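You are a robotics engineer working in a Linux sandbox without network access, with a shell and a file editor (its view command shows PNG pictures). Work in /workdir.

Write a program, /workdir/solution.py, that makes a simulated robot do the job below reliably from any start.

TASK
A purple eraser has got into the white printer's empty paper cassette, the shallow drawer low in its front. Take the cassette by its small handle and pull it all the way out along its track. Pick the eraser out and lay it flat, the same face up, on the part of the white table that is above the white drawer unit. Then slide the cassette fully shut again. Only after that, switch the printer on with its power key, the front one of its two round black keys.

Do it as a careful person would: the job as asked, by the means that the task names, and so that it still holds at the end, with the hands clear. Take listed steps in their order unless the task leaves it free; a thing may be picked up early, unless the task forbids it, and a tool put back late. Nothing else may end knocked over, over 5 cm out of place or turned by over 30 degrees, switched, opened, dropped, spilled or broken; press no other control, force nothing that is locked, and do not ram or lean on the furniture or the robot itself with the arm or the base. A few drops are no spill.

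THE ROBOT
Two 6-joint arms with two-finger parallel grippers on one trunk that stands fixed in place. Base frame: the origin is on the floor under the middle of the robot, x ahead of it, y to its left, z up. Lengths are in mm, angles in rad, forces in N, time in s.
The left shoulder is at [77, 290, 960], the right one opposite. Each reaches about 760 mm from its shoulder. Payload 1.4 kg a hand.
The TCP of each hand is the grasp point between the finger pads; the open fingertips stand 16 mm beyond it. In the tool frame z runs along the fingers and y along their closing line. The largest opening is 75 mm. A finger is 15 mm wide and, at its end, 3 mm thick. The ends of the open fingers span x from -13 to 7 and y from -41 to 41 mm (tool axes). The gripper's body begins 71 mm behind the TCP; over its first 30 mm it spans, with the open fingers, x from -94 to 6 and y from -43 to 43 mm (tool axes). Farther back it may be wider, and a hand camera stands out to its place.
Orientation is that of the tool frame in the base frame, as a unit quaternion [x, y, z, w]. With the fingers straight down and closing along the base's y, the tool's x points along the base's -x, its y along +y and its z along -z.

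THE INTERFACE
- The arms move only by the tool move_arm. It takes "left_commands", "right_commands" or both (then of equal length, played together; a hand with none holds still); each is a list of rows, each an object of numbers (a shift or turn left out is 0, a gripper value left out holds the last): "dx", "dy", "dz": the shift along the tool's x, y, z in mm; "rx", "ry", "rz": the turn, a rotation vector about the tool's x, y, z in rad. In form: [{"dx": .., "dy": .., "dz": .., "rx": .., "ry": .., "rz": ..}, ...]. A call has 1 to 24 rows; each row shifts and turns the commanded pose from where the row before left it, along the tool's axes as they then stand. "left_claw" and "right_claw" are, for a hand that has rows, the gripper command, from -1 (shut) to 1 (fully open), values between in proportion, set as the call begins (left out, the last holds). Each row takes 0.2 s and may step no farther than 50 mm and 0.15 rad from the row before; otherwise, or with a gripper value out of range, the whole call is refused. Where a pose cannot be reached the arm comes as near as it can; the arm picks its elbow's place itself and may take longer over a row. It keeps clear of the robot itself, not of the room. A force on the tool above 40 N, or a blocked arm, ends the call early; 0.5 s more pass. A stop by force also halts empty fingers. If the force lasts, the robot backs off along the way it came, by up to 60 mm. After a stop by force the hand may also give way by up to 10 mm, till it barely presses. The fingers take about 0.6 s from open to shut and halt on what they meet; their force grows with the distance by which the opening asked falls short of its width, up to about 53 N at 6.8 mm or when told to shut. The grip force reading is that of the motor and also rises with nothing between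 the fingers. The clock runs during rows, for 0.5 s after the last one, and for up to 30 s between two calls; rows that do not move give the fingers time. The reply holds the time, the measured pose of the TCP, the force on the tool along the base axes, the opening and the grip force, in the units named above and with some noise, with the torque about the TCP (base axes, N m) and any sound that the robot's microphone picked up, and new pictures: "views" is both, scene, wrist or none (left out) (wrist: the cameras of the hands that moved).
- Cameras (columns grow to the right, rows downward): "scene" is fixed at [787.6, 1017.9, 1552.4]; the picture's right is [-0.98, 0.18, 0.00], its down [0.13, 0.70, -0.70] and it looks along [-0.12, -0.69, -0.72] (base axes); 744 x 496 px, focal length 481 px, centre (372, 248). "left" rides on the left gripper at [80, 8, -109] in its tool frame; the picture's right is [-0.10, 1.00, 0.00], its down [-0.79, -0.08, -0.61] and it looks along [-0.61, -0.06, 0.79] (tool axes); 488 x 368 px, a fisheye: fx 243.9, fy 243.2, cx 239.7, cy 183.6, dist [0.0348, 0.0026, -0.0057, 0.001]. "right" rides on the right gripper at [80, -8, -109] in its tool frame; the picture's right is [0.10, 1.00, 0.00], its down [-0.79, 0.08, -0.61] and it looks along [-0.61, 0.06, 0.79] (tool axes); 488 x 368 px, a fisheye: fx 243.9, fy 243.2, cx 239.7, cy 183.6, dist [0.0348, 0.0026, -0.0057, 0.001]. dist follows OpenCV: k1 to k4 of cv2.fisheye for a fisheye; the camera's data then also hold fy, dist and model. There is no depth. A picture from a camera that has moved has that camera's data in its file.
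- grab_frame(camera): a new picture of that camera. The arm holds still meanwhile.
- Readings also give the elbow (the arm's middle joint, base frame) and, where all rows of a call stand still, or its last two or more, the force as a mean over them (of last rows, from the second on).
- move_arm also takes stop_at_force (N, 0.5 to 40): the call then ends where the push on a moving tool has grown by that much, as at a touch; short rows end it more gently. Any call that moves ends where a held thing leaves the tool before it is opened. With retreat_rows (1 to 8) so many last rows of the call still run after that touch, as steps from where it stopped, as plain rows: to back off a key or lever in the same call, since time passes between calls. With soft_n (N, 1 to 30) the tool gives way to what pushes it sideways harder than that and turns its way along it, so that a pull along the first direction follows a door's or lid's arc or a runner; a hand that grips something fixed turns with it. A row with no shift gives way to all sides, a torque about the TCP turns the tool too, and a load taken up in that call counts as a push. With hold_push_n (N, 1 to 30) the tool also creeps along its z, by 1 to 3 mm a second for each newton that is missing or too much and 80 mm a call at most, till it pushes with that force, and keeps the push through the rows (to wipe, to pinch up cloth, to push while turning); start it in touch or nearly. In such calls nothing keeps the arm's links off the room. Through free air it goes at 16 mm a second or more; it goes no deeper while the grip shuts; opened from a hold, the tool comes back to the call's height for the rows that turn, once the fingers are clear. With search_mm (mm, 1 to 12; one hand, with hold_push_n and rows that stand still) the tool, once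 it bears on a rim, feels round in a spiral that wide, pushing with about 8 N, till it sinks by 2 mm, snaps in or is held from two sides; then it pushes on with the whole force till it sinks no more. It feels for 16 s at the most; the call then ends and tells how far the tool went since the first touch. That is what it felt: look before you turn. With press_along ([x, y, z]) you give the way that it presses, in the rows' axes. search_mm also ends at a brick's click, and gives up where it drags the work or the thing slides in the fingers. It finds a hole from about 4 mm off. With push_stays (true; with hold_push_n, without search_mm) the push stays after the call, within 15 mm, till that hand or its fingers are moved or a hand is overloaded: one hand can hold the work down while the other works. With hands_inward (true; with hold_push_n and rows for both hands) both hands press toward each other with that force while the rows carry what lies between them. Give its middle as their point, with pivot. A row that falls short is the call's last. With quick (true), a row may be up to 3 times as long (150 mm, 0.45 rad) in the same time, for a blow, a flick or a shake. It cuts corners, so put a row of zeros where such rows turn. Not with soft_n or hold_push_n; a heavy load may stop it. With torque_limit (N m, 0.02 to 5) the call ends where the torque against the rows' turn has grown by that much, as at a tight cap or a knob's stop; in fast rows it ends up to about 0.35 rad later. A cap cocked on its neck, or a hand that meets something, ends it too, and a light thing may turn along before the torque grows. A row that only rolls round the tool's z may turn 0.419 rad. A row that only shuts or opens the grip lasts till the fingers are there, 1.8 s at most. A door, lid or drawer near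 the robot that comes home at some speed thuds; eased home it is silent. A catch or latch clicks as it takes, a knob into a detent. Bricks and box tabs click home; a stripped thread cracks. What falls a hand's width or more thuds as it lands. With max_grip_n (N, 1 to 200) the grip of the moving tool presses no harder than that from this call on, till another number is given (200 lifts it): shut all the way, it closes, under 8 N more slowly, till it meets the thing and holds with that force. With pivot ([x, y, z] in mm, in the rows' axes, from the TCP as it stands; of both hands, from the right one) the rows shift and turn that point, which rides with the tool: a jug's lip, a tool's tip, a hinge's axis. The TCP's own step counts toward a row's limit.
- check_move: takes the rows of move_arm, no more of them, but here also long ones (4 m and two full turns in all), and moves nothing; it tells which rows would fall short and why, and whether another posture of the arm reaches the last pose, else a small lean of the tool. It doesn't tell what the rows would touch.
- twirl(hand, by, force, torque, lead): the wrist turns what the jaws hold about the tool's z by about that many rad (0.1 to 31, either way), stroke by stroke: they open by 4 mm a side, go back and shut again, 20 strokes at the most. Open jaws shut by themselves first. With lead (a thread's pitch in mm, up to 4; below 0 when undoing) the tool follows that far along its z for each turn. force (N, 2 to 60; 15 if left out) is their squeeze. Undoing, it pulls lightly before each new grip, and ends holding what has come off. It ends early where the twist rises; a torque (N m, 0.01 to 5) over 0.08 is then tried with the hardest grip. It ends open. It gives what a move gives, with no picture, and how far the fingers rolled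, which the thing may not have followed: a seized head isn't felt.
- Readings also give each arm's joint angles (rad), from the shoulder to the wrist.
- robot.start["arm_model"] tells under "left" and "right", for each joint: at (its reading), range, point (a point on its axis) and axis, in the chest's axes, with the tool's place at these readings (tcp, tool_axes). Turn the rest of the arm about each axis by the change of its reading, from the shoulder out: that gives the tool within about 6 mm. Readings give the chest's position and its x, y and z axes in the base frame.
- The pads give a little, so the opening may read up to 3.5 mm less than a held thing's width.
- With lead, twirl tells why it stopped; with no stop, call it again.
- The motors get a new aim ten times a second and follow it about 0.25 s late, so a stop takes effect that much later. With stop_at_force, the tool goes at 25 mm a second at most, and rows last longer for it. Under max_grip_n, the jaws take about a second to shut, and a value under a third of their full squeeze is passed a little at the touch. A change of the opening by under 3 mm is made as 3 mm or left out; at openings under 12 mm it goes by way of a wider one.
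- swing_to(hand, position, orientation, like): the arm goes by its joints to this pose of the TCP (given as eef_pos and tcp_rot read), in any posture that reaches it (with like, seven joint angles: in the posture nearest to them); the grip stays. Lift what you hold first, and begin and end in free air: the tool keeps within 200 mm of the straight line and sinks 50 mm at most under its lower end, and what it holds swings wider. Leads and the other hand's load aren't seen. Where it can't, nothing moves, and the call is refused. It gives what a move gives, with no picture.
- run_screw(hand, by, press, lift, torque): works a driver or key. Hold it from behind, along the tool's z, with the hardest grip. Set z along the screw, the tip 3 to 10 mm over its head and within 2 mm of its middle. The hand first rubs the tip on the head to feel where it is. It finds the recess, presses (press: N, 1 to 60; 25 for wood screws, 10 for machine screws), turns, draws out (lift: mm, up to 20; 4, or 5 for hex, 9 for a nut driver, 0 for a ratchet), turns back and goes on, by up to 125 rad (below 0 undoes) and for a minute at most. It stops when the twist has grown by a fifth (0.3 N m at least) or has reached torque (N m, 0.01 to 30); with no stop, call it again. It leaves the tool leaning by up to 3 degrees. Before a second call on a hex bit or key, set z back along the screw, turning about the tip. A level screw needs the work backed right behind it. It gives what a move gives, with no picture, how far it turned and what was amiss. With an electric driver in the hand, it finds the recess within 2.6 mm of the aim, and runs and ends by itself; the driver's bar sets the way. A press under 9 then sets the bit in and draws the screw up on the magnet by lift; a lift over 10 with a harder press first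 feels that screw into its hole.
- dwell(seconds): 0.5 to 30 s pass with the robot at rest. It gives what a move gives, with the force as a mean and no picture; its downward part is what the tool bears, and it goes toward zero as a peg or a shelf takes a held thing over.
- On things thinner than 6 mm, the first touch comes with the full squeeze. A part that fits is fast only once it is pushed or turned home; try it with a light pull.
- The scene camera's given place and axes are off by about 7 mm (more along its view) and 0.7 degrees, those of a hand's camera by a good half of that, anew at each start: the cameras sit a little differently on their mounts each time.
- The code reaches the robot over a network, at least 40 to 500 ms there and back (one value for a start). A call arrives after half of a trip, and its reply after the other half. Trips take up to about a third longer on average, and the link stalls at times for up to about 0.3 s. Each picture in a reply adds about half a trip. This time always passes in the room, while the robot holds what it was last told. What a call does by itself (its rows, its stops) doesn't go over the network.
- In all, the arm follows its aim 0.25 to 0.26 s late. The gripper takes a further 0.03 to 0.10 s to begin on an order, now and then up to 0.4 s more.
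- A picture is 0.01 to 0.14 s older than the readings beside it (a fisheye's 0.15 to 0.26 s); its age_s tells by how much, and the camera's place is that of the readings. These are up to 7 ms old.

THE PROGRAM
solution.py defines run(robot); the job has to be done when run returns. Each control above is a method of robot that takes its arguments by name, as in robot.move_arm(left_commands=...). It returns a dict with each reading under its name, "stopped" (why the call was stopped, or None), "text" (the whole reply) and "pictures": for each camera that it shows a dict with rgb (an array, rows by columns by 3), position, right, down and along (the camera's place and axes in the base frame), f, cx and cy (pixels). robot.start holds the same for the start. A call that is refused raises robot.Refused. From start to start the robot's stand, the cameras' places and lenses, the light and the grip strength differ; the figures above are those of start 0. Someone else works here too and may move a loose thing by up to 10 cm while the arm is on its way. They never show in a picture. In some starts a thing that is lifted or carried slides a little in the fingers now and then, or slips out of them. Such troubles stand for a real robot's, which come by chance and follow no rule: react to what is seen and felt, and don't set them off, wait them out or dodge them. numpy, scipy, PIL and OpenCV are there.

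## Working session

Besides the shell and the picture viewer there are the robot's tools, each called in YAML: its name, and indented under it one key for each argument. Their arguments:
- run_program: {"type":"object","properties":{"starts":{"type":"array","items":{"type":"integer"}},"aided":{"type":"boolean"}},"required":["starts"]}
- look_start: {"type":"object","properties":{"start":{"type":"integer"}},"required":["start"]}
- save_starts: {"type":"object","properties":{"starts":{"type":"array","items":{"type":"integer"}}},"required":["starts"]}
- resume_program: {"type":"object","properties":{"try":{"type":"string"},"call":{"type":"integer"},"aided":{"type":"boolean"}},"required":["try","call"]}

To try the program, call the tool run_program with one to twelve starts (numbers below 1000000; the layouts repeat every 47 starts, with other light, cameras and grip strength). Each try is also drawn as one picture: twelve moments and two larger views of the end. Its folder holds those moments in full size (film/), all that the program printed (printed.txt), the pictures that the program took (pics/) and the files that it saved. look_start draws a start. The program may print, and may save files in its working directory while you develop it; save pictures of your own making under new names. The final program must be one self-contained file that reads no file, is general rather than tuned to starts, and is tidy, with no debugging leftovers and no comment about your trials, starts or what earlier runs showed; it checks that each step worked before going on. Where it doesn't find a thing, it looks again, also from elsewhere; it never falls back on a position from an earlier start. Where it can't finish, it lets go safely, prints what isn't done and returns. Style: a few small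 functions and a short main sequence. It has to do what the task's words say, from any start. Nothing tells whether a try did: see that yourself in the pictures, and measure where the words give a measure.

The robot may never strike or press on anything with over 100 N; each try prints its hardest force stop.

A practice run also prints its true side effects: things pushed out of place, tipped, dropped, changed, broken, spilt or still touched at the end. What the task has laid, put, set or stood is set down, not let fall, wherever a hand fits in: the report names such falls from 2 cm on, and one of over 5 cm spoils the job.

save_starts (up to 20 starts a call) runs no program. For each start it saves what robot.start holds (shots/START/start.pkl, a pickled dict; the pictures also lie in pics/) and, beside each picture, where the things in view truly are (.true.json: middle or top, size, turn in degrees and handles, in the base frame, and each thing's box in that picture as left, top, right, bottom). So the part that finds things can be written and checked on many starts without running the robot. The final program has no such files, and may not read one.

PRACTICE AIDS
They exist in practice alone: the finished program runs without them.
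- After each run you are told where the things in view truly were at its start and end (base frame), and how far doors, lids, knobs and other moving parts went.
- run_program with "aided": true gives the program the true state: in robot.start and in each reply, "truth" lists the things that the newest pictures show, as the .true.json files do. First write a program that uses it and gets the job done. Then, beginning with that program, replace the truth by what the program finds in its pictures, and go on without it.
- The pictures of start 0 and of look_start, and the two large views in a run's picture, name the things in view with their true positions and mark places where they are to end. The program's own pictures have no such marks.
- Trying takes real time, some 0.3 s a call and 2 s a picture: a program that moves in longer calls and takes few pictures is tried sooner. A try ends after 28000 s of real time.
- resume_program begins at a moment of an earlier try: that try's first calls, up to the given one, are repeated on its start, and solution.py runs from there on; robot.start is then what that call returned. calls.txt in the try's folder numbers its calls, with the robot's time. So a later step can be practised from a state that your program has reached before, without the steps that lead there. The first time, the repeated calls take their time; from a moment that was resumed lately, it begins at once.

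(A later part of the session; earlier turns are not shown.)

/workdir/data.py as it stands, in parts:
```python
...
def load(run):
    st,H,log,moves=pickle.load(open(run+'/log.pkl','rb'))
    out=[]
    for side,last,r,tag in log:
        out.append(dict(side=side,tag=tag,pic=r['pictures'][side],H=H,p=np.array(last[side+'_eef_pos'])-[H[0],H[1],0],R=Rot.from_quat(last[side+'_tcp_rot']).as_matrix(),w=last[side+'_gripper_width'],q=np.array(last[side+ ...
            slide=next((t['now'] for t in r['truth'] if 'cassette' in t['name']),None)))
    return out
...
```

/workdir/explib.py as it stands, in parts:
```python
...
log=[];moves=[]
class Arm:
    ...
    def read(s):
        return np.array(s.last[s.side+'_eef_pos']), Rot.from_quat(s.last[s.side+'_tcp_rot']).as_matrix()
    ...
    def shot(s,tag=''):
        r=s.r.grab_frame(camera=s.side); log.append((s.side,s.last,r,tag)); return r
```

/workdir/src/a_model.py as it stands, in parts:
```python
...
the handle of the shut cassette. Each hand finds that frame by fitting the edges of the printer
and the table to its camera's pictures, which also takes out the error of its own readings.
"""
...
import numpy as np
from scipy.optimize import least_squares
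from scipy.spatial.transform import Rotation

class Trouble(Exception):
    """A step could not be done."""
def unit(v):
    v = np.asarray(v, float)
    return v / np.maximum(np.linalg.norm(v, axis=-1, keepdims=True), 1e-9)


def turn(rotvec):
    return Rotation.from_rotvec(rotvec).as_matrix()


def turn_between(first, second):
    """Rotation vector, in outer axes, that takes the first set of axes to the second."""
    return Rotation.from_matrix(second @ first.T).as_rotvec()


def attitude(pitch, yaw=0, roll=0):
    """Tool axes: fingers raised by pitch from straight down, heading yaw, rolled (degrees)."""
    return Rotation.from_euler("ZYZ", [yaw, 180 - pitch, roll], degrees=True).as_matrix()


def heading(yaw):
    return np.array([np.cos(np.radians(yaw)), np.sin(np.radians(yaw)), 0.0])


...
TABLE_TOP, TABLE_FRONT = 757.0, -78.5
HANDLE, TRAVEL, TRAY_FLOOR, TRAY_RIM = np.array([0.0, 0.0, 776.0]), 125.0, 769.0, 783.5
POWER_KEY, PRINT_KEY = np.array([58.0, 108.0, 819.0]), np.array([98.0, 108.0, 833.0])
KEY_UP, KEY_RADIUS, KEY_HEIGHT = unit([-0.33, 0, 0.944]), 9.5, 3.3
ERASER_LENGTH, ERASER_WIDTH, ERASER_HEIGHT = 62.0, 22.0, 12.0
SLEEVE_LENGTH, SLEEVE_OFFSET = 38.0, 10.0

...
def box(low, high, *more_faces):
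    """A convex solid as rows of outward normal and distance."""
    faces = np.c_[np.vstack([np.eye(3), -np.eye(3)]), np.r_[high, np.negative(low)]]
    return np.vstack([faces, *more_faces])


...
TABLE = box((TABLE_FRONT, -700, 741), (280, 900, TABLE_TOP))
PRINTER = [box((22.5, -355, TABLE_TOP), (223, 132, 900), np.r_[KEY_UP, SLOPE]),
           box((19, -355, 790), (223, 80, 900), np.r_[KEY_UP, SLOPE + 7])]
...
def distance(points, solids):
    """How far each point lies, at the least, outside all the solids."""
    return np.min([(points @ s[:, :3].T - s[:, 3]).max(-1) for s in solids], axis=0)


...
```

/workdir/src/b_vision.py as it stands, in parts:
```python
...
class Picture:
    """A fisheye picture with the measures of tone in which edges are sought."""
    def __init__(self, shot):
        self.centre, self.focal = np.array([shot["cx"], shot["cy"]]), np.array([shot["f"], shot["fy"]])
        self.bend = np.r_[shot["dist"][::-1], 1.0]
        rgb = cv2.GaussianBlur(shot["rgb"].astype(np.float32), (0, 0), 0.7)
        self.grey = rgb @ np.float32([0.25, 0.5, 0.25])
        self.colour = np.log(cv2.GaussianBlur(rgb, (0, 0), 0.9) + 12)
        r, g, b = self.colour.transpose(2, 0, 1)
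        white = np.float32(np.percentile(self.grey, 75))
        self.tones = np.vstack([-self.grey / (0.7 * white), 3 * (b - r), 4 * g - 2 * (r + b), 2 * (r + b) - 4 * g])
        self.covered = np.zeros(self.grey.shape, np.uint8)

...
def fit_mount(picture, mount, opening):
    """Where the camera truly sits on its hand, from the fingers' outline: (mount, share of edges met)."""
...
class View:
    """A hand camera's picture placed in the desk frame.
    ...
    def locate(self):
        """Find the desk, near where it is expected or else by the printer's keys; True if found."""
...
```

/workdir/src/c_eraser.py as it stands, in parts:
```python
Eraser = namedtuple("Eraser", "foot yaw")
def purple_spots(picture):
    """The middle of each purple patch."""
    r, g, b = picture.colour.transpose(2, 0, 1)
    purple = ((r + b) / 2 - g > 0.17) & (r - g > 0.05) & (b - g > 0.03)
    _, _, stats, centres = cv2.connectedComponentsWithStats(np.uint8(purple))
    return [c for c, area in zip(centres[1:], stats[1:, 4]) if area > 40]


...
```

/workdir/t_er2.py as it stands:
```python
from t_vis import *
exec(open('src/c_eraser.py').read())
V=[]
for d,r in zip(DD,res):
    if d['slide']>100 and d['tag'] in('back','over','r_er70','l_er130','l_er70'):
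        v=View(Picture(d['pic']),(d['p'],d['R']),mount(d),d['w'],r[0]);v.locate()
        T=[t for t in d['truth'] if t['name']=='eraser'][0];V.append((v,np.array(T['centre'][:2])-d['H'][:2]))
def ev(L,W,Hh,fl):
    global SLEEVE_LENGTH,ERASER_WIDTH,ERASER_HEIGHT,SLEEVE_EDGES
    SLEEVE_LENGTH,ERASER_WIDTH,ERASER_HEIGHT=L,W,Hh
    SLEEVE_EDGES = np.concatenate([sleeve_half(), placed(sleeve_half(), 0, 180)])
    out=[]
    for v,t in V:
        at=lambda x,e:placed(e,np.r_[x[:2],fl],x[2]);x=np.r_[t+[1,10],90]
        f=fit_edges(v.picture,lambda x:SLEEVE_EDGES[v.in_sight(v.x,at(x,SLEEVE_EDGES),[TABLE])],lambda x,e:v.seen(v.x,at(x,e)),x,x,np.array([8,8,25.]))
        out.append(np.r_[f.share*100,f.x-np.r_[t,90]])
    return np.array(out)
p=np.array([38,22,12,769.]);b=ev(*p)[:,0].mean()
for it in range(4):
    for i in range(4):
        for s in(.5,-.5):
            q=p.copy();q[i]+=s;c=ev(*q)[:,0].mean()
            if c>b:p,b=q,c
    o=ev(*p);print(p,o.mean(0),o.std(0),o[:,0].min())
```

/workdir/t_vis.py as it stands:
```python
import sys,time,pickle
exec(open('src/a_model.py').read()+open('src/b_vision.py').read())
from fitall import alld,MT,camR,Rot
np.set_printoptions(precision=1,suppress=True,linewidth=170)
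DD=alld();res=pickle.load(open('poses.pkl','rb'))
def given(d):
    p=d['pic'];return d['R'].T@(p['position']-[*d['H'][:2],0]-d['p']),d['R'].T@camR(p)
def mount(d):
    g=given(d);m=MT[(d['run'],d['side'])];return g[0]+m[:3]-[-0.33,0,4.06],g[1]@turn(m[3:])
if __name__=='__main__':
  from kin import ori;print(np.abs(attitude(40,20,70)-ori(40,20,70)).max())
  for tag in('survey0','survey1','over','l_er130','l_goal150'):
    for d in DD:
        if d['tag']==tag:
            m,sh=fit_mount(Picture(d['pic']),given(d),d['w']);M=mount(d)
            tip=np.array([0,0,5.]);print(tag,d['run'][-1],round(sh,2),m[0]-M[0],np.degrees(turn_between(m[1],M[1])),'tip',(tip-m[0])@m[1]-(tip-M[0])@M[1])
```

```bash
cd /workdir; python3 - <<'EOF'
s=open('t_er2.py').read()
s=s[:s.index('p=np.array([38')]+'''
def show(n):
    for p in([38,22,12,769.],[37,22,12,769.],[37,21,11,769.5],[36.5,20.5,10.5,769.7],[37,21,12,769],[38,21,12,769],[39,22.4,12.4,768.8]):
        o=ev(*p);print(n,p,o.mean(0),o.std(0),o[:,0].min().round())
show('log')
for k in(6,12):
  for v,t in V:
    c=np.exp(v.picture.colour);h=len(c);v.picture.tones[3*h:]=k*(c[...,0]+c[...,2]-2*c[...,1])/np.percentile(v.picture.grey,75)
  show(k)
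'''
open('t_er2.py','w').write(s)
EOF
python3 t_er2.py
```

```text
log [38, 22, 12, 769.0] [68.7  1.9 10.5  1.8] [5.7 0.5 0.6 2. ] 60.0
log [37, 22, 12, 769.0] [68.7  1.9 10.5  1.8] [5.7 0.5 0.6 2. ] 60.0
log [37, 21, 11, 769.5] [65.7  1.3 10.9  1.8] [6.3 0.5 0.4 2.2] 54.0
log [36.5, 20.5, 10.5, 769.7] [64.5  1.1 11.1  1.9] [6.  0.5 0.3 2.1] 54.0
log [37, 21, 12, 769] [68.7  1.9 10.5  1.8] [5.7 0.5 0.6 2. ] 60.0
log [38, 21, 12, 769] [68.7  1.9 10.5  1.8] [5.7 0.5 0.6 2. ] 60.0
log [39, 22.4, 12.4, 768.8] [69.8  2.1 10.3  1.7] [5.7 0.5 0.7 2. ] 61.0
6 [38, 22, 12, 769.0] [93.5  1.2 10.8  0.4] [3.  0.4 0.3 0.6] 87.0
6 [37, 22, 12, 769.0] [93.5  1.2 10.8  0.4] [3.  0.4 0.3 0.6] 87.0
6 [37, 21, 11, 769.5] [91.8  0.7 11.2  0.4] [3.8 0.4 0.2 0.7] 85.0
6 [36.5, 20.5, 10.5, 769.7] [90.7  0.5 11.4  0.5] [3.9 0.4 0.4 0.7] 83.0
6 [37, 21, 12, 769] [93.5  1.2 10.8  0.4] [3.  0.4 0.3 0.6] 87.0
6 [38, 21, 12, 769] [93.5  1.2 10.8  0.4] [3.  0.4 0.3 0.6] 87.0
6 [39, 22.4, 12.4, 768.8] [93.9  1.5 10.6  0.3] [2.8 0.4 0.5 0.5] 88.0
12 [38, 22, 12, 769.0] [93.3  1.3 10.8  0.3] [3.2 0.4 0.3 0.6] 87.0
12 [37, 22, 12, 769.0] [93.3  1.3 10.8  0.3] [3.2 0.4 0.3 0.6] 87.0
12 [37, 21, 11, 769.5] [92.   0.7 11.2  0.4] [3.7 0.4 0.2 0.6] 85.0
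12 [36.5, 20.5, 10.5, 769.7] [91.2  0.5 11.4  0.5] [3.7 0.4 0.4 0.7] 84.0
12 [37, 21, 12, 769] [93.3  1.3 10.8  0.3] [3.2 0.4 0.3 0.6] 87.0
12 [38, 21, 12, 769] [93.3  1.3 10.8  0.3] [3.2 0.4 0.3 0.6] 87.0
12 [39, 22.4, 12.4, 768.8] [93.8  1.5 10.6  0.3] [3.  0.4 0.5 0.5] 88.0
```

```bash
cd /workdir; python3 - <<'EOF'
import pickle
st=pickle.load(open('shots/0/start.pkl','rb'));print([k for k in st]);print(st['pictures']['left'].keys())
s=open('src/b_vision.py').read()
old=s[s.index("        self.colour = np.log"):s.index("        self.covered =")]
new='''        smooth, white = cv2.GaussianBlur(rgb, (0, 0), 0.9), np.float32(np.percentile(self.grey, 75))
        self.colour = r, g, b = np.log(smooth + 12).transpose(2, 0, 1)
        self.tones = np.vstack([-self.grey / (0.7 * white), 3 * (b - r), 4 * g - 2 * (r + b),
                                smooth @ np.float32([6, -12, 6]) / white])
'''
s=s.replace(old,new);open('src/b_vision.py','w').write(s)
s=open('src/c_eraser.py').read().replace("picture.colour.transpose(2, 0, 1)","picture.colour");open('src/c_eraser.py','w').write(s)
s=open('src/a_model.py').read().replace("38.0, 10.0","38.0, 10.8").replace("from scipy.optimize import least_squares\n","");open('src/a_model.py','w').write(s)
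EOF
cat > src/d_hand.py <<'EOF'


# ---------------------------------------------------------------- moving

class Hand:
    """One arm, moved in the desk frame. Its joints trail, so each move goes by what is still missing."""

    def __init__(self, robot, side):
        self.robot, self.side, self.reply = robot, side, robot.start
        self.error = np.zeros(6)
        shot, (position, axes) = robot.start["pictures"][side], self.read_pose()
        self.given_mount = ((shot["position"] - position) @ axes,
                            axes.T @ np.transpose([shot["right"], shot["down"], shot["along"]]))
        self.mount, self.mount_share = self.given_mount, 0.0

    @property
    def opening(self):
        return self.reply[self.side + "_gripper_width"]

    def read_pose(self):
        return (np.array(self.reply[self.side + "_eef_pos"], float),
                Rotation.from_quat(self.reply[self.side + "_tcp_rot"]).as_matrix())

    def pose(self):
        position, axes = self.read_pose()
        return position + self.error[:3], turn(self.error[3:]) @ axes

    def send(self, rows, opening=None, **options):
        if opening is not None:
            options[self.side + "_claw"] = min(opening / 37.5 - 1, 1.0)
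        self.reply = self.robot.move_arm(**{self.side + "_commands": rows}, **options)
        return not self.reply["stopped"]

    def shift(self, by, rotvec=np.zeros(3), step=30, **options):
        """Shift and turn along a straight line; False if the move was stopped."""
        count = int(max(1, np.ceil(np.linalg.norm(by) / step), np.ceil(np.linalg.norm(rotvec) / 0.12)))
        axes = self.pose()[1]
        each = axes.T @ rotvec / count
        rows = [dict(zip(("dx", "dy", "dz", "rx", "ry", "rz"), map(float, [*by @ axes @ turn(i * each) / count, *each])))
                for i in range(count)]
        return all(self.send(rows[i:i + 24], **options) for i in range(0, count, 24))

    def move(self, position, axes, **options):
        here, now = self.pose()
        if not self.shift(position - here, turn_between(now, axes), **options):
            raise Trouble(f"the {self.side} arm was stopped: {self.reply['stopped']}")

    def settle(self, position, axes, within=1.5, step=8):
        """Ease up to a pose; returns by how many mm it is still missed."""
        for _ in range(7):
            here, now = self.pose()
            askew = np.linalg.norm(turn_between(now, axes)) > 0.03
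            if np.linalg.norm(position - here) < within and not askew:
                break
            self.move(position, axes if askew else now, step=step)
        return np.linalg.norm(position - self.pose()[0])

    def grip(self, opening, force=200):
        self.send([{"dx": 0.0}] * 5, opening, max_grip_n=force)

    def look(self, slide):
        """Take a picture and place it and the hand in the desk frame; None if the desk isn't found."""
        self.send([{"dx": 0.0}], views="wrist")
        picture = Picture(self.reply["pictures"][self.side])
        if self.opening > 70 and self.mount_share < 0.88:
            mount, share = fit_mount(picture, self.given_mount, self.opening)
            if share > max(self.mount_share, 0.5):
                self.mount, self.mount_share = mount, share
        view = View(picture, self.read_pose(), self.mount, self.opening, np.r_[self.error, slide])
        if not view.locate():
            return None
        self.error = view.x[:6]
        return view

    def reaches(self, position, axes):
        """Whether the arm gets to that pose with some bend left in its elbow."""
        model, chest = self.robot.start["arm_model"][self.side], np.transpose(self.robot.start["chest axes"])
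        position = (position - self.error[:3] - self.robot.start["chest position"]) @ chest
        axes = chest.T @ turn(-self.error[3:]) @ axes
        angles, (low, high) = np.array(model["at"]), np.transpose(model["range"])
        for _ in range(25):
            tcp, tool, points, hinges = arm_posture(model, angles)
            miss = np.r_[position - tcp, 200 * turn_between(tool, axes)]
            if np.linalg.norm(miss) < 1:
                return angles[ELBOW] > 0.55
            rates = np.c_[np.cross(hinges, tcp - points), 200 * hinges]
            change = np.linalg.solve(rates @ rates.T + 50 * np.eye(len(angles)), rates @ miss)
            angles = (angles + change / max(1, np.abs(change).max() / 0.4)).clip(low, high)
        return False


ELBOW = 3


def arm_posture(model, angles):
    """TCP, tool axes, and a point and the axis of each joint, in the chest's axes."""
    axes, origin, points, hinges = np.eye(3), np.zeros(3), [], []
    turns = turn(unit(model["axis"]) * (angles - model["at"])[:, None])
    for point, hinge, turned in zip(np.array(model["point"]), model["axis"], turns):
        points.append(origin + axes @ point)
        hinges.append(axes @ hinge)
        axes = axes @ turned
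        origin = points[-1] - axes @ point
    return origin + axes @ model["tcp"], axes @ np.transpose(model["tool_axes"]), np.array(points), np.array(hinges)
EOF
cat > src/e_plan.py <<'EOF'


# ---------------------------------------------------------------- choosing a grasp

FINGERTIP = np.array([(7.4, 0, 12), (3, 0, 15.3), (-3, 0, 16), (-10, 0, 11)])
FINGER_RIDGE = np.vstack([np.linspace((7.4, 2, 12), (7.8, 6.3, -15), 8), np.linspace((7.8, 6.3, -15), (7.8, 22, -56), 9),
                          np.linspace((7.4, 0, 12), (7.8, 0, -56), 16), np.linspace((-10, 2, 11), (-70, 15, -56), 12)])
RELAY_SPOT = np.array([-45.0, 25.0, TRAY_FLOOR])
LANE_X, LANE_YAW, LAY_YAW = -50.0, -45, -15
Grasp = namedtuple("Grasp", "hand pitch yaw opening width lay_yaw")


def pose_at(foot, pitch, yaw):
    """The pose in which the fingertips end just above the point foot."""
    axes = attitude(pitch, yaw)
    return foot + 1.5 * Z - min(FINGERTIP @ axes.T, key=lambda tip: tip[2]), axes


def has_room(hand, position, axes, opening, slide):
    """Whether fingers and camera keep clear of the table, the printer and the cassette."""
    walls = [box((-3 - slide, -79, 765), (30 - slide, 79, TRAY_RIM)),
             box((17 - slide, 76, 765), (30, 80, TRAY_RIM)), box((17 - slide, -80, 765), (30, -76, TRAY_RIM))]
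    ridge = FINGER_RIDGE + Y * opening / 2
    fingers = position + np.vstack([ridge, ridge * [1, -1, 1]]) @ axes.T
    camera = position + axes @ (hand.given_mount[0] + [9, 0, -12])
    return distance(fingers, PRINTER + walls).min() > 2 and distance(camera, [TABLE, *PRINTER, *walls]) > 25


def grasp_choices(hand, eraser):
    """(cost, grasp) across the eraser, which turns into line as the fingers shut, or by its ends."""
    for pitch, quarter, skew in product(range(30, 67, 3), range(4), range(-MAX_SKEW, MAX_SKEW + 1, 5)):
        yaw, by_ends = (eraser.yaw + 90 * quarter + skew + 180) % 360 - 180, quarter % 2
        if abs(yaw) > 100 or (by_ends and abs(skew) > 5):
            continue
        angle = np.radians(abs(skew))
        opening = 75 if by_ends else ERASER_WIDTH / np.cos(angle) + 24 * np.tan(angle) + 16
        lay_yaw = LAY_YAW if hand.side == "left" else 90 * by_ends + LANE_YAW
        cost = abs(skew) + 0.6 * abs(pitch - 39) + 25 * by_ends + 0.1 * abs(yaw) + 200 * (hand.side == "right")
        yield cost, Grasp(hand, pitch, yaw, opening, ERASER_LENGTH if by_ends else ERASER_WIDTH, lay_yaw)


MAX_SKEW = 35


def plan_grasp(hands, eraser, spot, slide):
    """The best grasp with which the left hand can lay the eraser on the spot, else one with which
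    the right hand can move it within the left's reach."""
    choices = [choice for hand in hands for choice in grasp_choices(hand, eraser)]
    for _, grasp in sorted(choices, key=lambda choice: choice[0]):
        target = spot if grasp.hand.side == "left" else RELAY_SPOT
        poses = pose_at(eraser.foot, grasp.pitch, grasp.yaw), pose_at(target, grasp.pitch, grasp.lay_yaw)
        if all(has_room(grasp.hand, *pose, grasp.opening, slide) for pose in poses) \
                and all(grasp.hand.reaches(*pose) for pose in poses):
            return grasp
    raise Trouble("no hand can get a grip on the eraser where it lies")
EOF
cat > t_plan.py <<'EOF'
import pickle,time
exec(''.join(open('src/'+f).read() for f in('a_model.py','b_vision.py','c_eraser.py','d_hand.py','e_plan.py')))
class R: pass
for s,H in enumerate([(666,-83),(616,-83),(566,-133),(666,-133),(616,-133)]):
    r=R();r.start=pickle.load(open(f'shots/{s}/start.pkl','rb'));hands=[Hand(r,'left'),Hand(r,'right')]
    for e in([0,0,0,0,0,0],[-8,-3,13,-.035,-.06,0],[3,11,-12,0,.087,.02]):
        for h in hands: h.error=np.array(e)-np.r_[H,0,0,0,0]
        t=time.time();g=plan_grasp(hands,Eraser(np.array([-59,0,769.]),-90),np.array([5,440,757.]),125);print(H,g.hand.side,g[1:],round(time.time()-t,1))
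    g=plan_grasp(hands[1:],Eraser(np.array([-59,0,769.]),-90),np.array([5,440,757.]),125);print('   relay',g[1:])
    g=plan_grasp(hands,Eraser(RELAY_SPOT,-45),np.array([5,440,757.]),125);print('   then',g.hand.side,g[1:])
EOF
python3 t_plan.py
```

```text
['stopped', 'text', 't', 'left_eef_pos', 'left_tcp_rot', 'left_contact_force', 'left_ft_torque', 'left_gripper_width', 'left_grip_force', 'left_joint angles', 'left_elbow', 'right_eef_pos', 'right_tcp_rot', 'right_contact_force', 'right_ft_torque', 'right_gripper_width', 'right_grip_force', 'right_joint angles', 'right_elbow', 'chest position', 'chest axes', 'pictures', 'arm_model']
dict_keys(['position', 'right', 'down', 'along', 'f', 'cx', 'cy', 'fy', 'dist', 'model', 'age_s', 'rgb'])
(666, -83) left (54, 0, 75, 62.0, -15) 0.8
(666, -83) left (60, 0, 75, 62.0, -15) 0.8
(666, -83) left (54, -75, np.float64(45.20685658736877), 22.0, -15) 0.6
   relay (39, 0, 75, 62.0, 45)
   then left (42, -45, np.float64(38.0), 22.0, -15)
(616, -83) left (54, -90, np.float64(38.0), 22.0, -15) 0.2
(616, -83) left (51, -80, np.float64(42.57123299848955), 22.0, -15) 0.4
(616, -83) left (48, -90, np.float64(38.0), 22.0, -15) 0.1
   relay (39, 90, np.float64(38.0), 22.0, -45)
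   then left (39, -45, np.float64(38.0), 22.0, -15)
(566, -133) left (45, -90, np.float64(38.0), 22.0, -15) 0.0
(566, -133) left (51, -90, np.float64(38.0), 22.0, -15) 0.1
(566, -133) left (42, -90, np.float64(38.0), 22.0, -15) 0.0
   relay (39, 90, np.float64(38.0), 22.0, -45)
   then left (39, -45, np.float64(38.0), 22.0, -15)
(666, -133) left (63, -5, 75, 62.0, -15) 0.8
(666, -133) right (39, 0, 75, 62.0, 45) 1.3
(666, -133) left (60, -5, 75, 62.0, -15) 0.9
   relay (39, 90, np.float64(38.0), 22.0, -45)
   then left (51, -45, np.float64(38.0), 22.0, -15)
(616, -133) left (54, -80, np.float64(42.57123299848955), 22.0, -15) 0.5
(616, -133) left (60, 0, 75, 62.0, -15) 0.8
(616, -133) left (54, -85, np.float64(40.183764350575814), 22.0, -15) 0.3
   relay (39, 90, np.float64(38.0), 22.0, -45)
   then left (39, -45, np.float64(38.0), 22.0, -15)
```

```bash
cd /workdir; cat > src/f_job.py <<'EOF'


# ---------------------------------------------------------------- the job

HANDLE_AXES = attitude(45, 0, 90)
SURVEYS = [((440, -100, 950), attitude(25)), ((440, -60, 935), attitude(40, 0, 85)),
           ((420, -20, 950), attitude(25)), ((420, -170, 950), attitude(25)),
           ((380, 30, 980), attitude(30, 15, 85)), ((380, -220, 980), attitude(30, 0, 85))]
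OTHER_STANDPOINTS = np.array([(0, 0, 0), (-20, 15, 15), (-15, -20, 30), (-40, 0, 45)])


class Job:
    def __init__(self, robot):
        self.left, self.right = Hand(robot, "left"), Hand(robot, "right")
        self.slide, self.spot, self.span = 0.0, None, None

    def look_from(self, hand, position, axes, **options):
        """A view from that pose or, where the desk can't be made out, from one near by."""
        for offset in OTHER_STANDPOINTS:
            hand.move(position + offset, axes, **options)
            view = hand.look(self.slide)
            if view:
                return view
        raise Trouble(f"the {hand.side} camera can't make out the printer")

    def park(self, hand):
        position, axes = hand.pose()
        if position[2] < 880:
            hand.move(np.r_[position[:2], 890] - 20 * X, axes)
        home = np.array([330, 300 if hand.side == "left" else -300, 960]) + hand.error[:3]
        hand.move(home, attitude(15), step=45, opening=75)

    def find_printer(self):
        self.park(self.left)
        for position, axes in SURVEYS:
            self.right.move(position + self.right.error[:3], axes, step=45)
            view = self.right.look(self.slide)
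            if view:
                self.left.error[:2], self.slide = view.x[:2], view.x[6]
                return
        raise Trouble("the printer was not found")

    def find_spot(self):
        self.look_from(self.left, np.array([-260, 380, 950]), attitude(20, -10), step=45)
        self.look_from(self.left, np.array([-230, 330, 900]), attitude(10, -10), step=45)
        self.look_from(self.left, np.array([-90, 430, 900]), attitude(35, -5), step=45)
        self.spot, self.span = np.array([5, 440, TABLE_TOP]), (250, 620)
        self.park(self.left)

    def look_at_handle(self, back):
        view = self.look_from(self.right, HANDLE - self.slide * X - back * HANDLE_AXES[:, 2], HANDLE_AXES,
                              opening=19, step=40)
        self.slide = view.x[6].clip(0, TRAVEL)

    def take_handle(self):
        hand = self.right
        self.look_at_handle(45)
        grasp = HANDLE - self.slide * X - 6 * HANDLE_AXES[:, 2]
        hand.settle(grasp - 16 * HANDLE_AXES[:, 2], HANDLE_AXES)
        hand.settle(grasp, HANDLE_AXES, within=2, step=5)
        hand.grip(0)
        return 2.5 < hand.opening < 9

    def run_cassette(self, goal):
        """With the handle held, draw the cassette along its track till it meets the stop."""
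        hand, length = self.right, abs(goal - self.slide)
        way, start = X * np.sign(self.slide - goal), self.right.pose()[0]
        hand.shift(way * max(length - 6, 0), step=9)
        for _ in range(12):
            before = (hand.pose()[0] - start) @ way
            moving = hand.shift(4 * way, step=2)
            gone = (hand.pose()[0] - start) @ way
            if not moving or hand.opening < 2.5 or gone > length + 2 or (gone > length - 3 and gone - before < 1.2):
                break
        self.slide = np.clip(self.slide - gone * way[0], 0, TRAVEL)
        hand.shift(-3 * way)

    def set_cassette(self, goal):
        hand = self.right
        hand.move(HANDLE - self.slide * X + [-90, 0, 130], HANDLE_AXES, step=45)
        self.look_at_handle(90)
        for _ in range(4):
            if self.take_handle():
                self.run_cassette(goal)
            hand.grip(19)
            hand.shift(-25 * HANDLE_AXES[:, 2], step=8)
            self.look_at_handle(70)
            if abs(self.slide - goal) < 2:
                return self.park(hand)
        raise Trouble(f"the cassette stands {abs(self.slide - goal):.0f} mm short of its stop")

    def seek_eraser(self, near):
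        """Look for the eraser, first from the standpoint nearest to where it was last."""
        stands = [((-120, 90, 905), -45), ((-110, 230, 900), -25), ((-90, self.spot[1], 900), -5)]
        for offset in OTHER_STANDPOINTS:
            for position, yaw in sorted(stands, key=lambda stand: abs(stand[0][1] - near[1])):
                view = self.look_from(self.left, position + offset, attitude(38, yaw), opening=75, step=45)
                eraser = find_eraser(view)
                if eraser:
                    return eraser
        raise Trouble("the eraser is nowhere to be seen lying flat")

    def pick(self, grasp, eraser):
        """Take the eraser with that grasp; False if it has been moved or is missed."""
        hand = grasp.hand
        position, axes = pose_at(eraser.foot, grasp.pitch, grasp.yaw)
        hand.move(np.r_[position[:2], 890], axes, step=45)
        now = find_eraser(self.look_from(hand, position + 65 * Z, axes, opening=grasp.opening))
        if not now or np.linalg.norm(now.foot - eraser.foot) > 10 or heading(now.yaw) @ heading(eraser.yaw) < 0.98:
            return False
        position = position + now.foot - eraser.foot
        hand.settle(position + 22 * Z, axes, within=2)
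        if hand.settle(position, axes, step=5) > 5:
            return False
        hand.grip(0, 30)
        return abs(hand.opening - grasp.width + 1) < 6

    def carry(self, grasp, source):
        """Carry the eraser low over the cassette and the table; False if it slips out."""
        hand, floor = grasp.hand, source[2]
        high = TRAY_RIM + 12 if floor == TRAY_FLOOR else TABLE_TOP + 15
        path = [(np.r_[source[:2], high], grasp.yaw)]
        if hand.side == "right":
            path += [(np.r_[RELAY_SPOT[:2], high], grasp.lay_yaw)]
        else:
            if floor == TRAY_FLOOR:
                path += [(np.array([LANE_X, 135, high]), LANE_YAW)]
            stations = np.arange(max(source[1], 170), self.spot[1] - 40, 90)
            path += [(np.array([LANE_X, y, TABLE_TOP + 15]), LANE_YAW) for y in stations]
            path += [(np.array([x, self.spot[1], TABLE_TOP + 15]), LAY_YAW) for x in (LANE_X, self.spot[0])]
        for foot, yaw in path:
            try:
                hand.settle(*pose_at(foot, grasp.pitch, yaw), within=4, step=15)
            except Trouble:
                return False
            if hand.opening < grasp.width - 7:
                return False
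        return True

    def set_down(self, hand):
        """Lower the hand till what it holds is borne, then let go and rise."""
        top, stalls = hand.pose()[0][2], 0
        for _ in range(16):
            before = hand.pose()[0][2]
            free = hand.shift(-3 * Z, step=3)
            now = hand.pose()[0][2]
            stalls = stalls + 1 if before - now < 1 and top - now > 3 else 0
            if stalls == 2 or not free:
                break
        hand.shift(3 * Z)
        hand.grip(min(hand.opening + 26, 75))

    def lies_on_spot(self, eraser):
        x, y, z = eraser.foot
        return z == TABLE_TOP and x > TABLE_FRONT + 58 and self.span[0] < y < self.span[1]

    def move_eraser(self):
        near = HANDLE
        for _ in range(8):
            eraser = self.seek_eraser(near)
            if self.lies_on_spot(eraser):
                return self.park(self.left)
            grasp = plan_grasp((self.left, self.right), eraser, self.spot, self.slide)
            hand = grasp.hand
            if hand is self.right:
                self.park(self.left)
            if self.pick(grasp, eraser):
                self.carry(grasp, eraser.foot)
                if hand.opening > 5:
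                    self.set_down(hand)
            near = hand.pose()[0]
            if hand.opening < grasp.width + 5:
                hand.grip(grasp.opening)
            hand.shift(Z * (880 - near[2]), step=15)
            if hand is self.right:
                self.park(hand)
        raise Trouble("the eraser could not be laid on the table")

    def press_key(self):
        options = [(hand, attitude(pitch, yaw * sign)) for pitch in range(36, 70, 3) for yaw in (20, 30)
                   for hand, sign in ((self.left, -1), (self.right, 1))]
        hand, axes = next(((hand, axes) for hand, axes in options
                           if hand.reaches(POWER_KEY - 8 * KEY_UP - axes @ [5, 0, 14], axes)), (None, None))
        if not hand:
            raise Trouble("no hand reaches the power key")
        touch = POWER_KEY - axes @ [5, 0, 14]
        self.look_from(hand, touch + [-80, 0, 90], axes, step=45, opening=0)
        self.look_from(hand, touch + 55 * KEY_UP, axes)
        hand.settle(touch + 22 * KEY_UP, axes, within=2)
        hand.settle(touch + 6 * KEY_UP, axes, step=5)
        for _ in range(8):
            hand.shift(-3 * KEY_UP, step=3)
            if "click" in hand.reply["text"]:
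                break
        hand.shift(40 * KEY_UP, step=10)
        self.look_from(hand, touch + 55 * KEY_UP, axes)
        self.look_from(hand, touch + [-80, 0, 90], axes)
        self.park(hand)


def run(robot):
    job = Job(robot)
    try:
        job.find_printer()
        job.find_spot()
        job.set_cassette(TRAVEL)
        job.move_eraser()
        job.set_cassette(0.0)
        job.press_key()
    except Trouble as trouble:
        print("Not done:", trouble)
EOF
cat > src/z_dev.py <<'EOF'


# ---- development logging
import pickle, sys, traceback
np.set_printoptions(precision=1, suppress=True, linewidth=200)
_LOG = open("dev.txt", "w"); _PICS = []
def _say(*a): print(*a, file=_LOG, flush=True)
_send, _look, _find, _plan, _run, _loc = Hand.send, Hand.look, find_eraser, plan_grasp, run, View.locate
def _who():
    f = sys._getframe(2); names = []
    while f and f.f_code.co_name != "run":
        if f.f_code.co_name not in ("<genexpr>", "shift", "move", "send", "look"): names.append(f.f_code.co_name)
        f = f.f_back
    return "<".join(names[:2])
def send(self, rows, opening=None, **o):
    before = self.pose()
    ok = _send(self, rows, opening, **o); r = self.reply; p, R = self.pose()
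    if "views" not in o:
        cmd = before[1] @ np.sum([[w.get(k, 0) for k in ("dx", "dy", "dz")] for w in rows], 0)
        extra = [l for l in r["text"].split("\n") if not l.startswith(("t:", "left", "right", "chest"))]
        _say(r["t"], self.side[0], _who(), len(rows), "cmd", cmd, "got", p - before[0], "at", p, "F", r[self.side + "_contact_force"], "w", self.opening, r[self.side + "_grip_force"], "el", r[self.side + "_joint angles"][3], r["stopped"] or "", *extra)
    return ok
def locate(self):
    x0 = self.x.copy(); ok = _loc(self); f = self.last; self.dev = (ok, x0)
    _say("   LOOK", len(_PICS), ok, round(f.score, 0), round(f.share, 2), "x", f.x[:3], np.degrees(f.x[3:6]), round(f.x[6], 1), "moved", (f.x - x0)[:3], np.degrees((f.x - x0)[3:6]))
    _PICS.append(dict(read=self.read_pose, mount=self.mount, x0=x0, x=f.x, ok=ok))
    return ok
def look(self, slide):
    v = _look(self, slide)
    _PICS[-1].update(side=self.side, pic=self.reply["pictures"][self.side], w=self.opening, who=_who(), truth=self.reply.get("truth"), mshare=self.mount_share)
    return v
def find_eraser(view):
    e = _find(view); _say("   ERASER", e); return e
def plan_grasp(*a):
    g = _plan(*a); _say("   PLAN", g.hand.side, g[1:]); return g
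Hand.send, Hand.look, View.locate = send, look, locate
def run(robot):
    try:
        _run(robot)
    except Exception:
        _say(traceback.format_exc()); print(traceback.format_exc()[-400:])
    pickle.dump(_PICS, open("looks.pkl", "wb"))
EOF
cat > build.sh <<'EOF'
#!/bin/sh
cat src/a_model.py src/b_vision.py src/c_eraser.py src/d_hand.py src/e_plan.py src/f_job.py > core.py
if [ "$1" = final ]; then cp core.py solution.py; else cat core.py src/z_dev.py $1 > solution.py; fi
python3 -m py_compile solution.py && wc -l solution.py
EOF
chmod +x build.sh; ./build.sh
```

```text
815 solution.py
```

run_program:
  starts: [1]

```text
start 1: the program ran to its end; ended at 167 s after 136 calls; force stops 0; side effects: none; picture: runs/008_start1/film.png
truly, at the start (base frame, mm): printer paper cassette middle [700.0, -83.0, 770.0], slid to 0.0 (shut 0.0, open 125.0); white table top [700.0, 430.0, 757.0], turned -90.0 degrees; printer power key middle [674.0, 25.0, 817.0], slid to -0.0 (shut 0.0, open 2.0); hole punch lever middle [660.0, 212.0, 815.0], turned to -0.0 degrees (shut 0.0, open 16.0); roll end cap middle [532.0, -502.0, 908.0], turned -90.0 degrees; hole punch middle [670.0, 210.0, 776.0], turned -100.0 degrees; printer print key middle [714.0, 25.0, 831.0], slid to -0.0 (shut 0.0, open 2.0)
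truly, at the end (base frame, mm): printer paper cassette middle [700.0, -83.0, 770.0], slid to 0.0 (shut 0.0, open 125.0); eraser middle [619.0, 352.0, 763.0], turned -15.0 degrees; white table top [700.0, 430.0, 757.0], turned -90.0 degrees; printer power key middle [674.0, 25.0, 817.0], slid to -0.0 (shut 0.0, open 2.0); roll end cap middle [532.0, -502.0, 908.0], turned -90.0 degrees; roll end cap middle [534.0, -554.0, 909.0], turned -90.0 degrees; hole punch lever middle [660.0, 212.0, 815.0], turned to -0.0 degrees (shut 0.0, open 16.0); roll end cap middle [531.0, -636.0, 917.0], turned -90.0 degrees; hole punch middle [670.0, 210.0, 776.0], turned -100.0 degrees; roll end cap middle [529.0, -641.0, 857.0], turned -90.0 degrees; glitter gold vinyl roll middle [696.0, -502.0, 908.0], turned -90.0 degrees; printer lid middle [734.0, -220.0, 842.0], turned to -0.0 degrees (shut 0.0, open 85.0); pale vinyl roll middle [713.0, -501.0, 965.0], turned -90.0 degrees; pearl vinyl roll middle [718.0, -502.0, 1018.0], turned -90.0 degrees; roll end cap middle [532.0, -690.0, 973.0], turned -90.0 degrees; matt red vinyl roll middle [708.0, -505.0, 851.0], turned -90.0 degrees
truly, parts that move: printer paper cassette slides from 0 (shut) to 125 (open) mm: 0 at the start, 0 to 125 on the way, 0 at the end; printer power key slides from 0 (shut) to 2 (open) mm: -0 at the start, -0 to 1 on the way, -0 at the end; hole punch lever turns from 0 (shut) to 16 (open) degrees: -0 at the start, -0 to -0 on the way, -0 at the end; printer print key slides from 0 (shut) to 2 (open) mm: -0 at the start, -0 to -0 on the way, -0 at the end; printer lid turns from 0 (shut) to 85 (open) degrees: -0 at the start, -0 to -0 on the way, -0 at the end; stapler arm turns from 0 (shut) to 9 (open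) degrees: -0 at the start, -0 to -0 on the way, -0 at the end; top white drawer unit drawer slides from 0 (shut) to 265 (open) mm: 0 at the start, 0 to 0 on the way, 0 at the end; swatch book cover turns from 0 (shut) to 180 (open) degrees: -0 at the start, -0 to -0 on the way, -0 at the end
```

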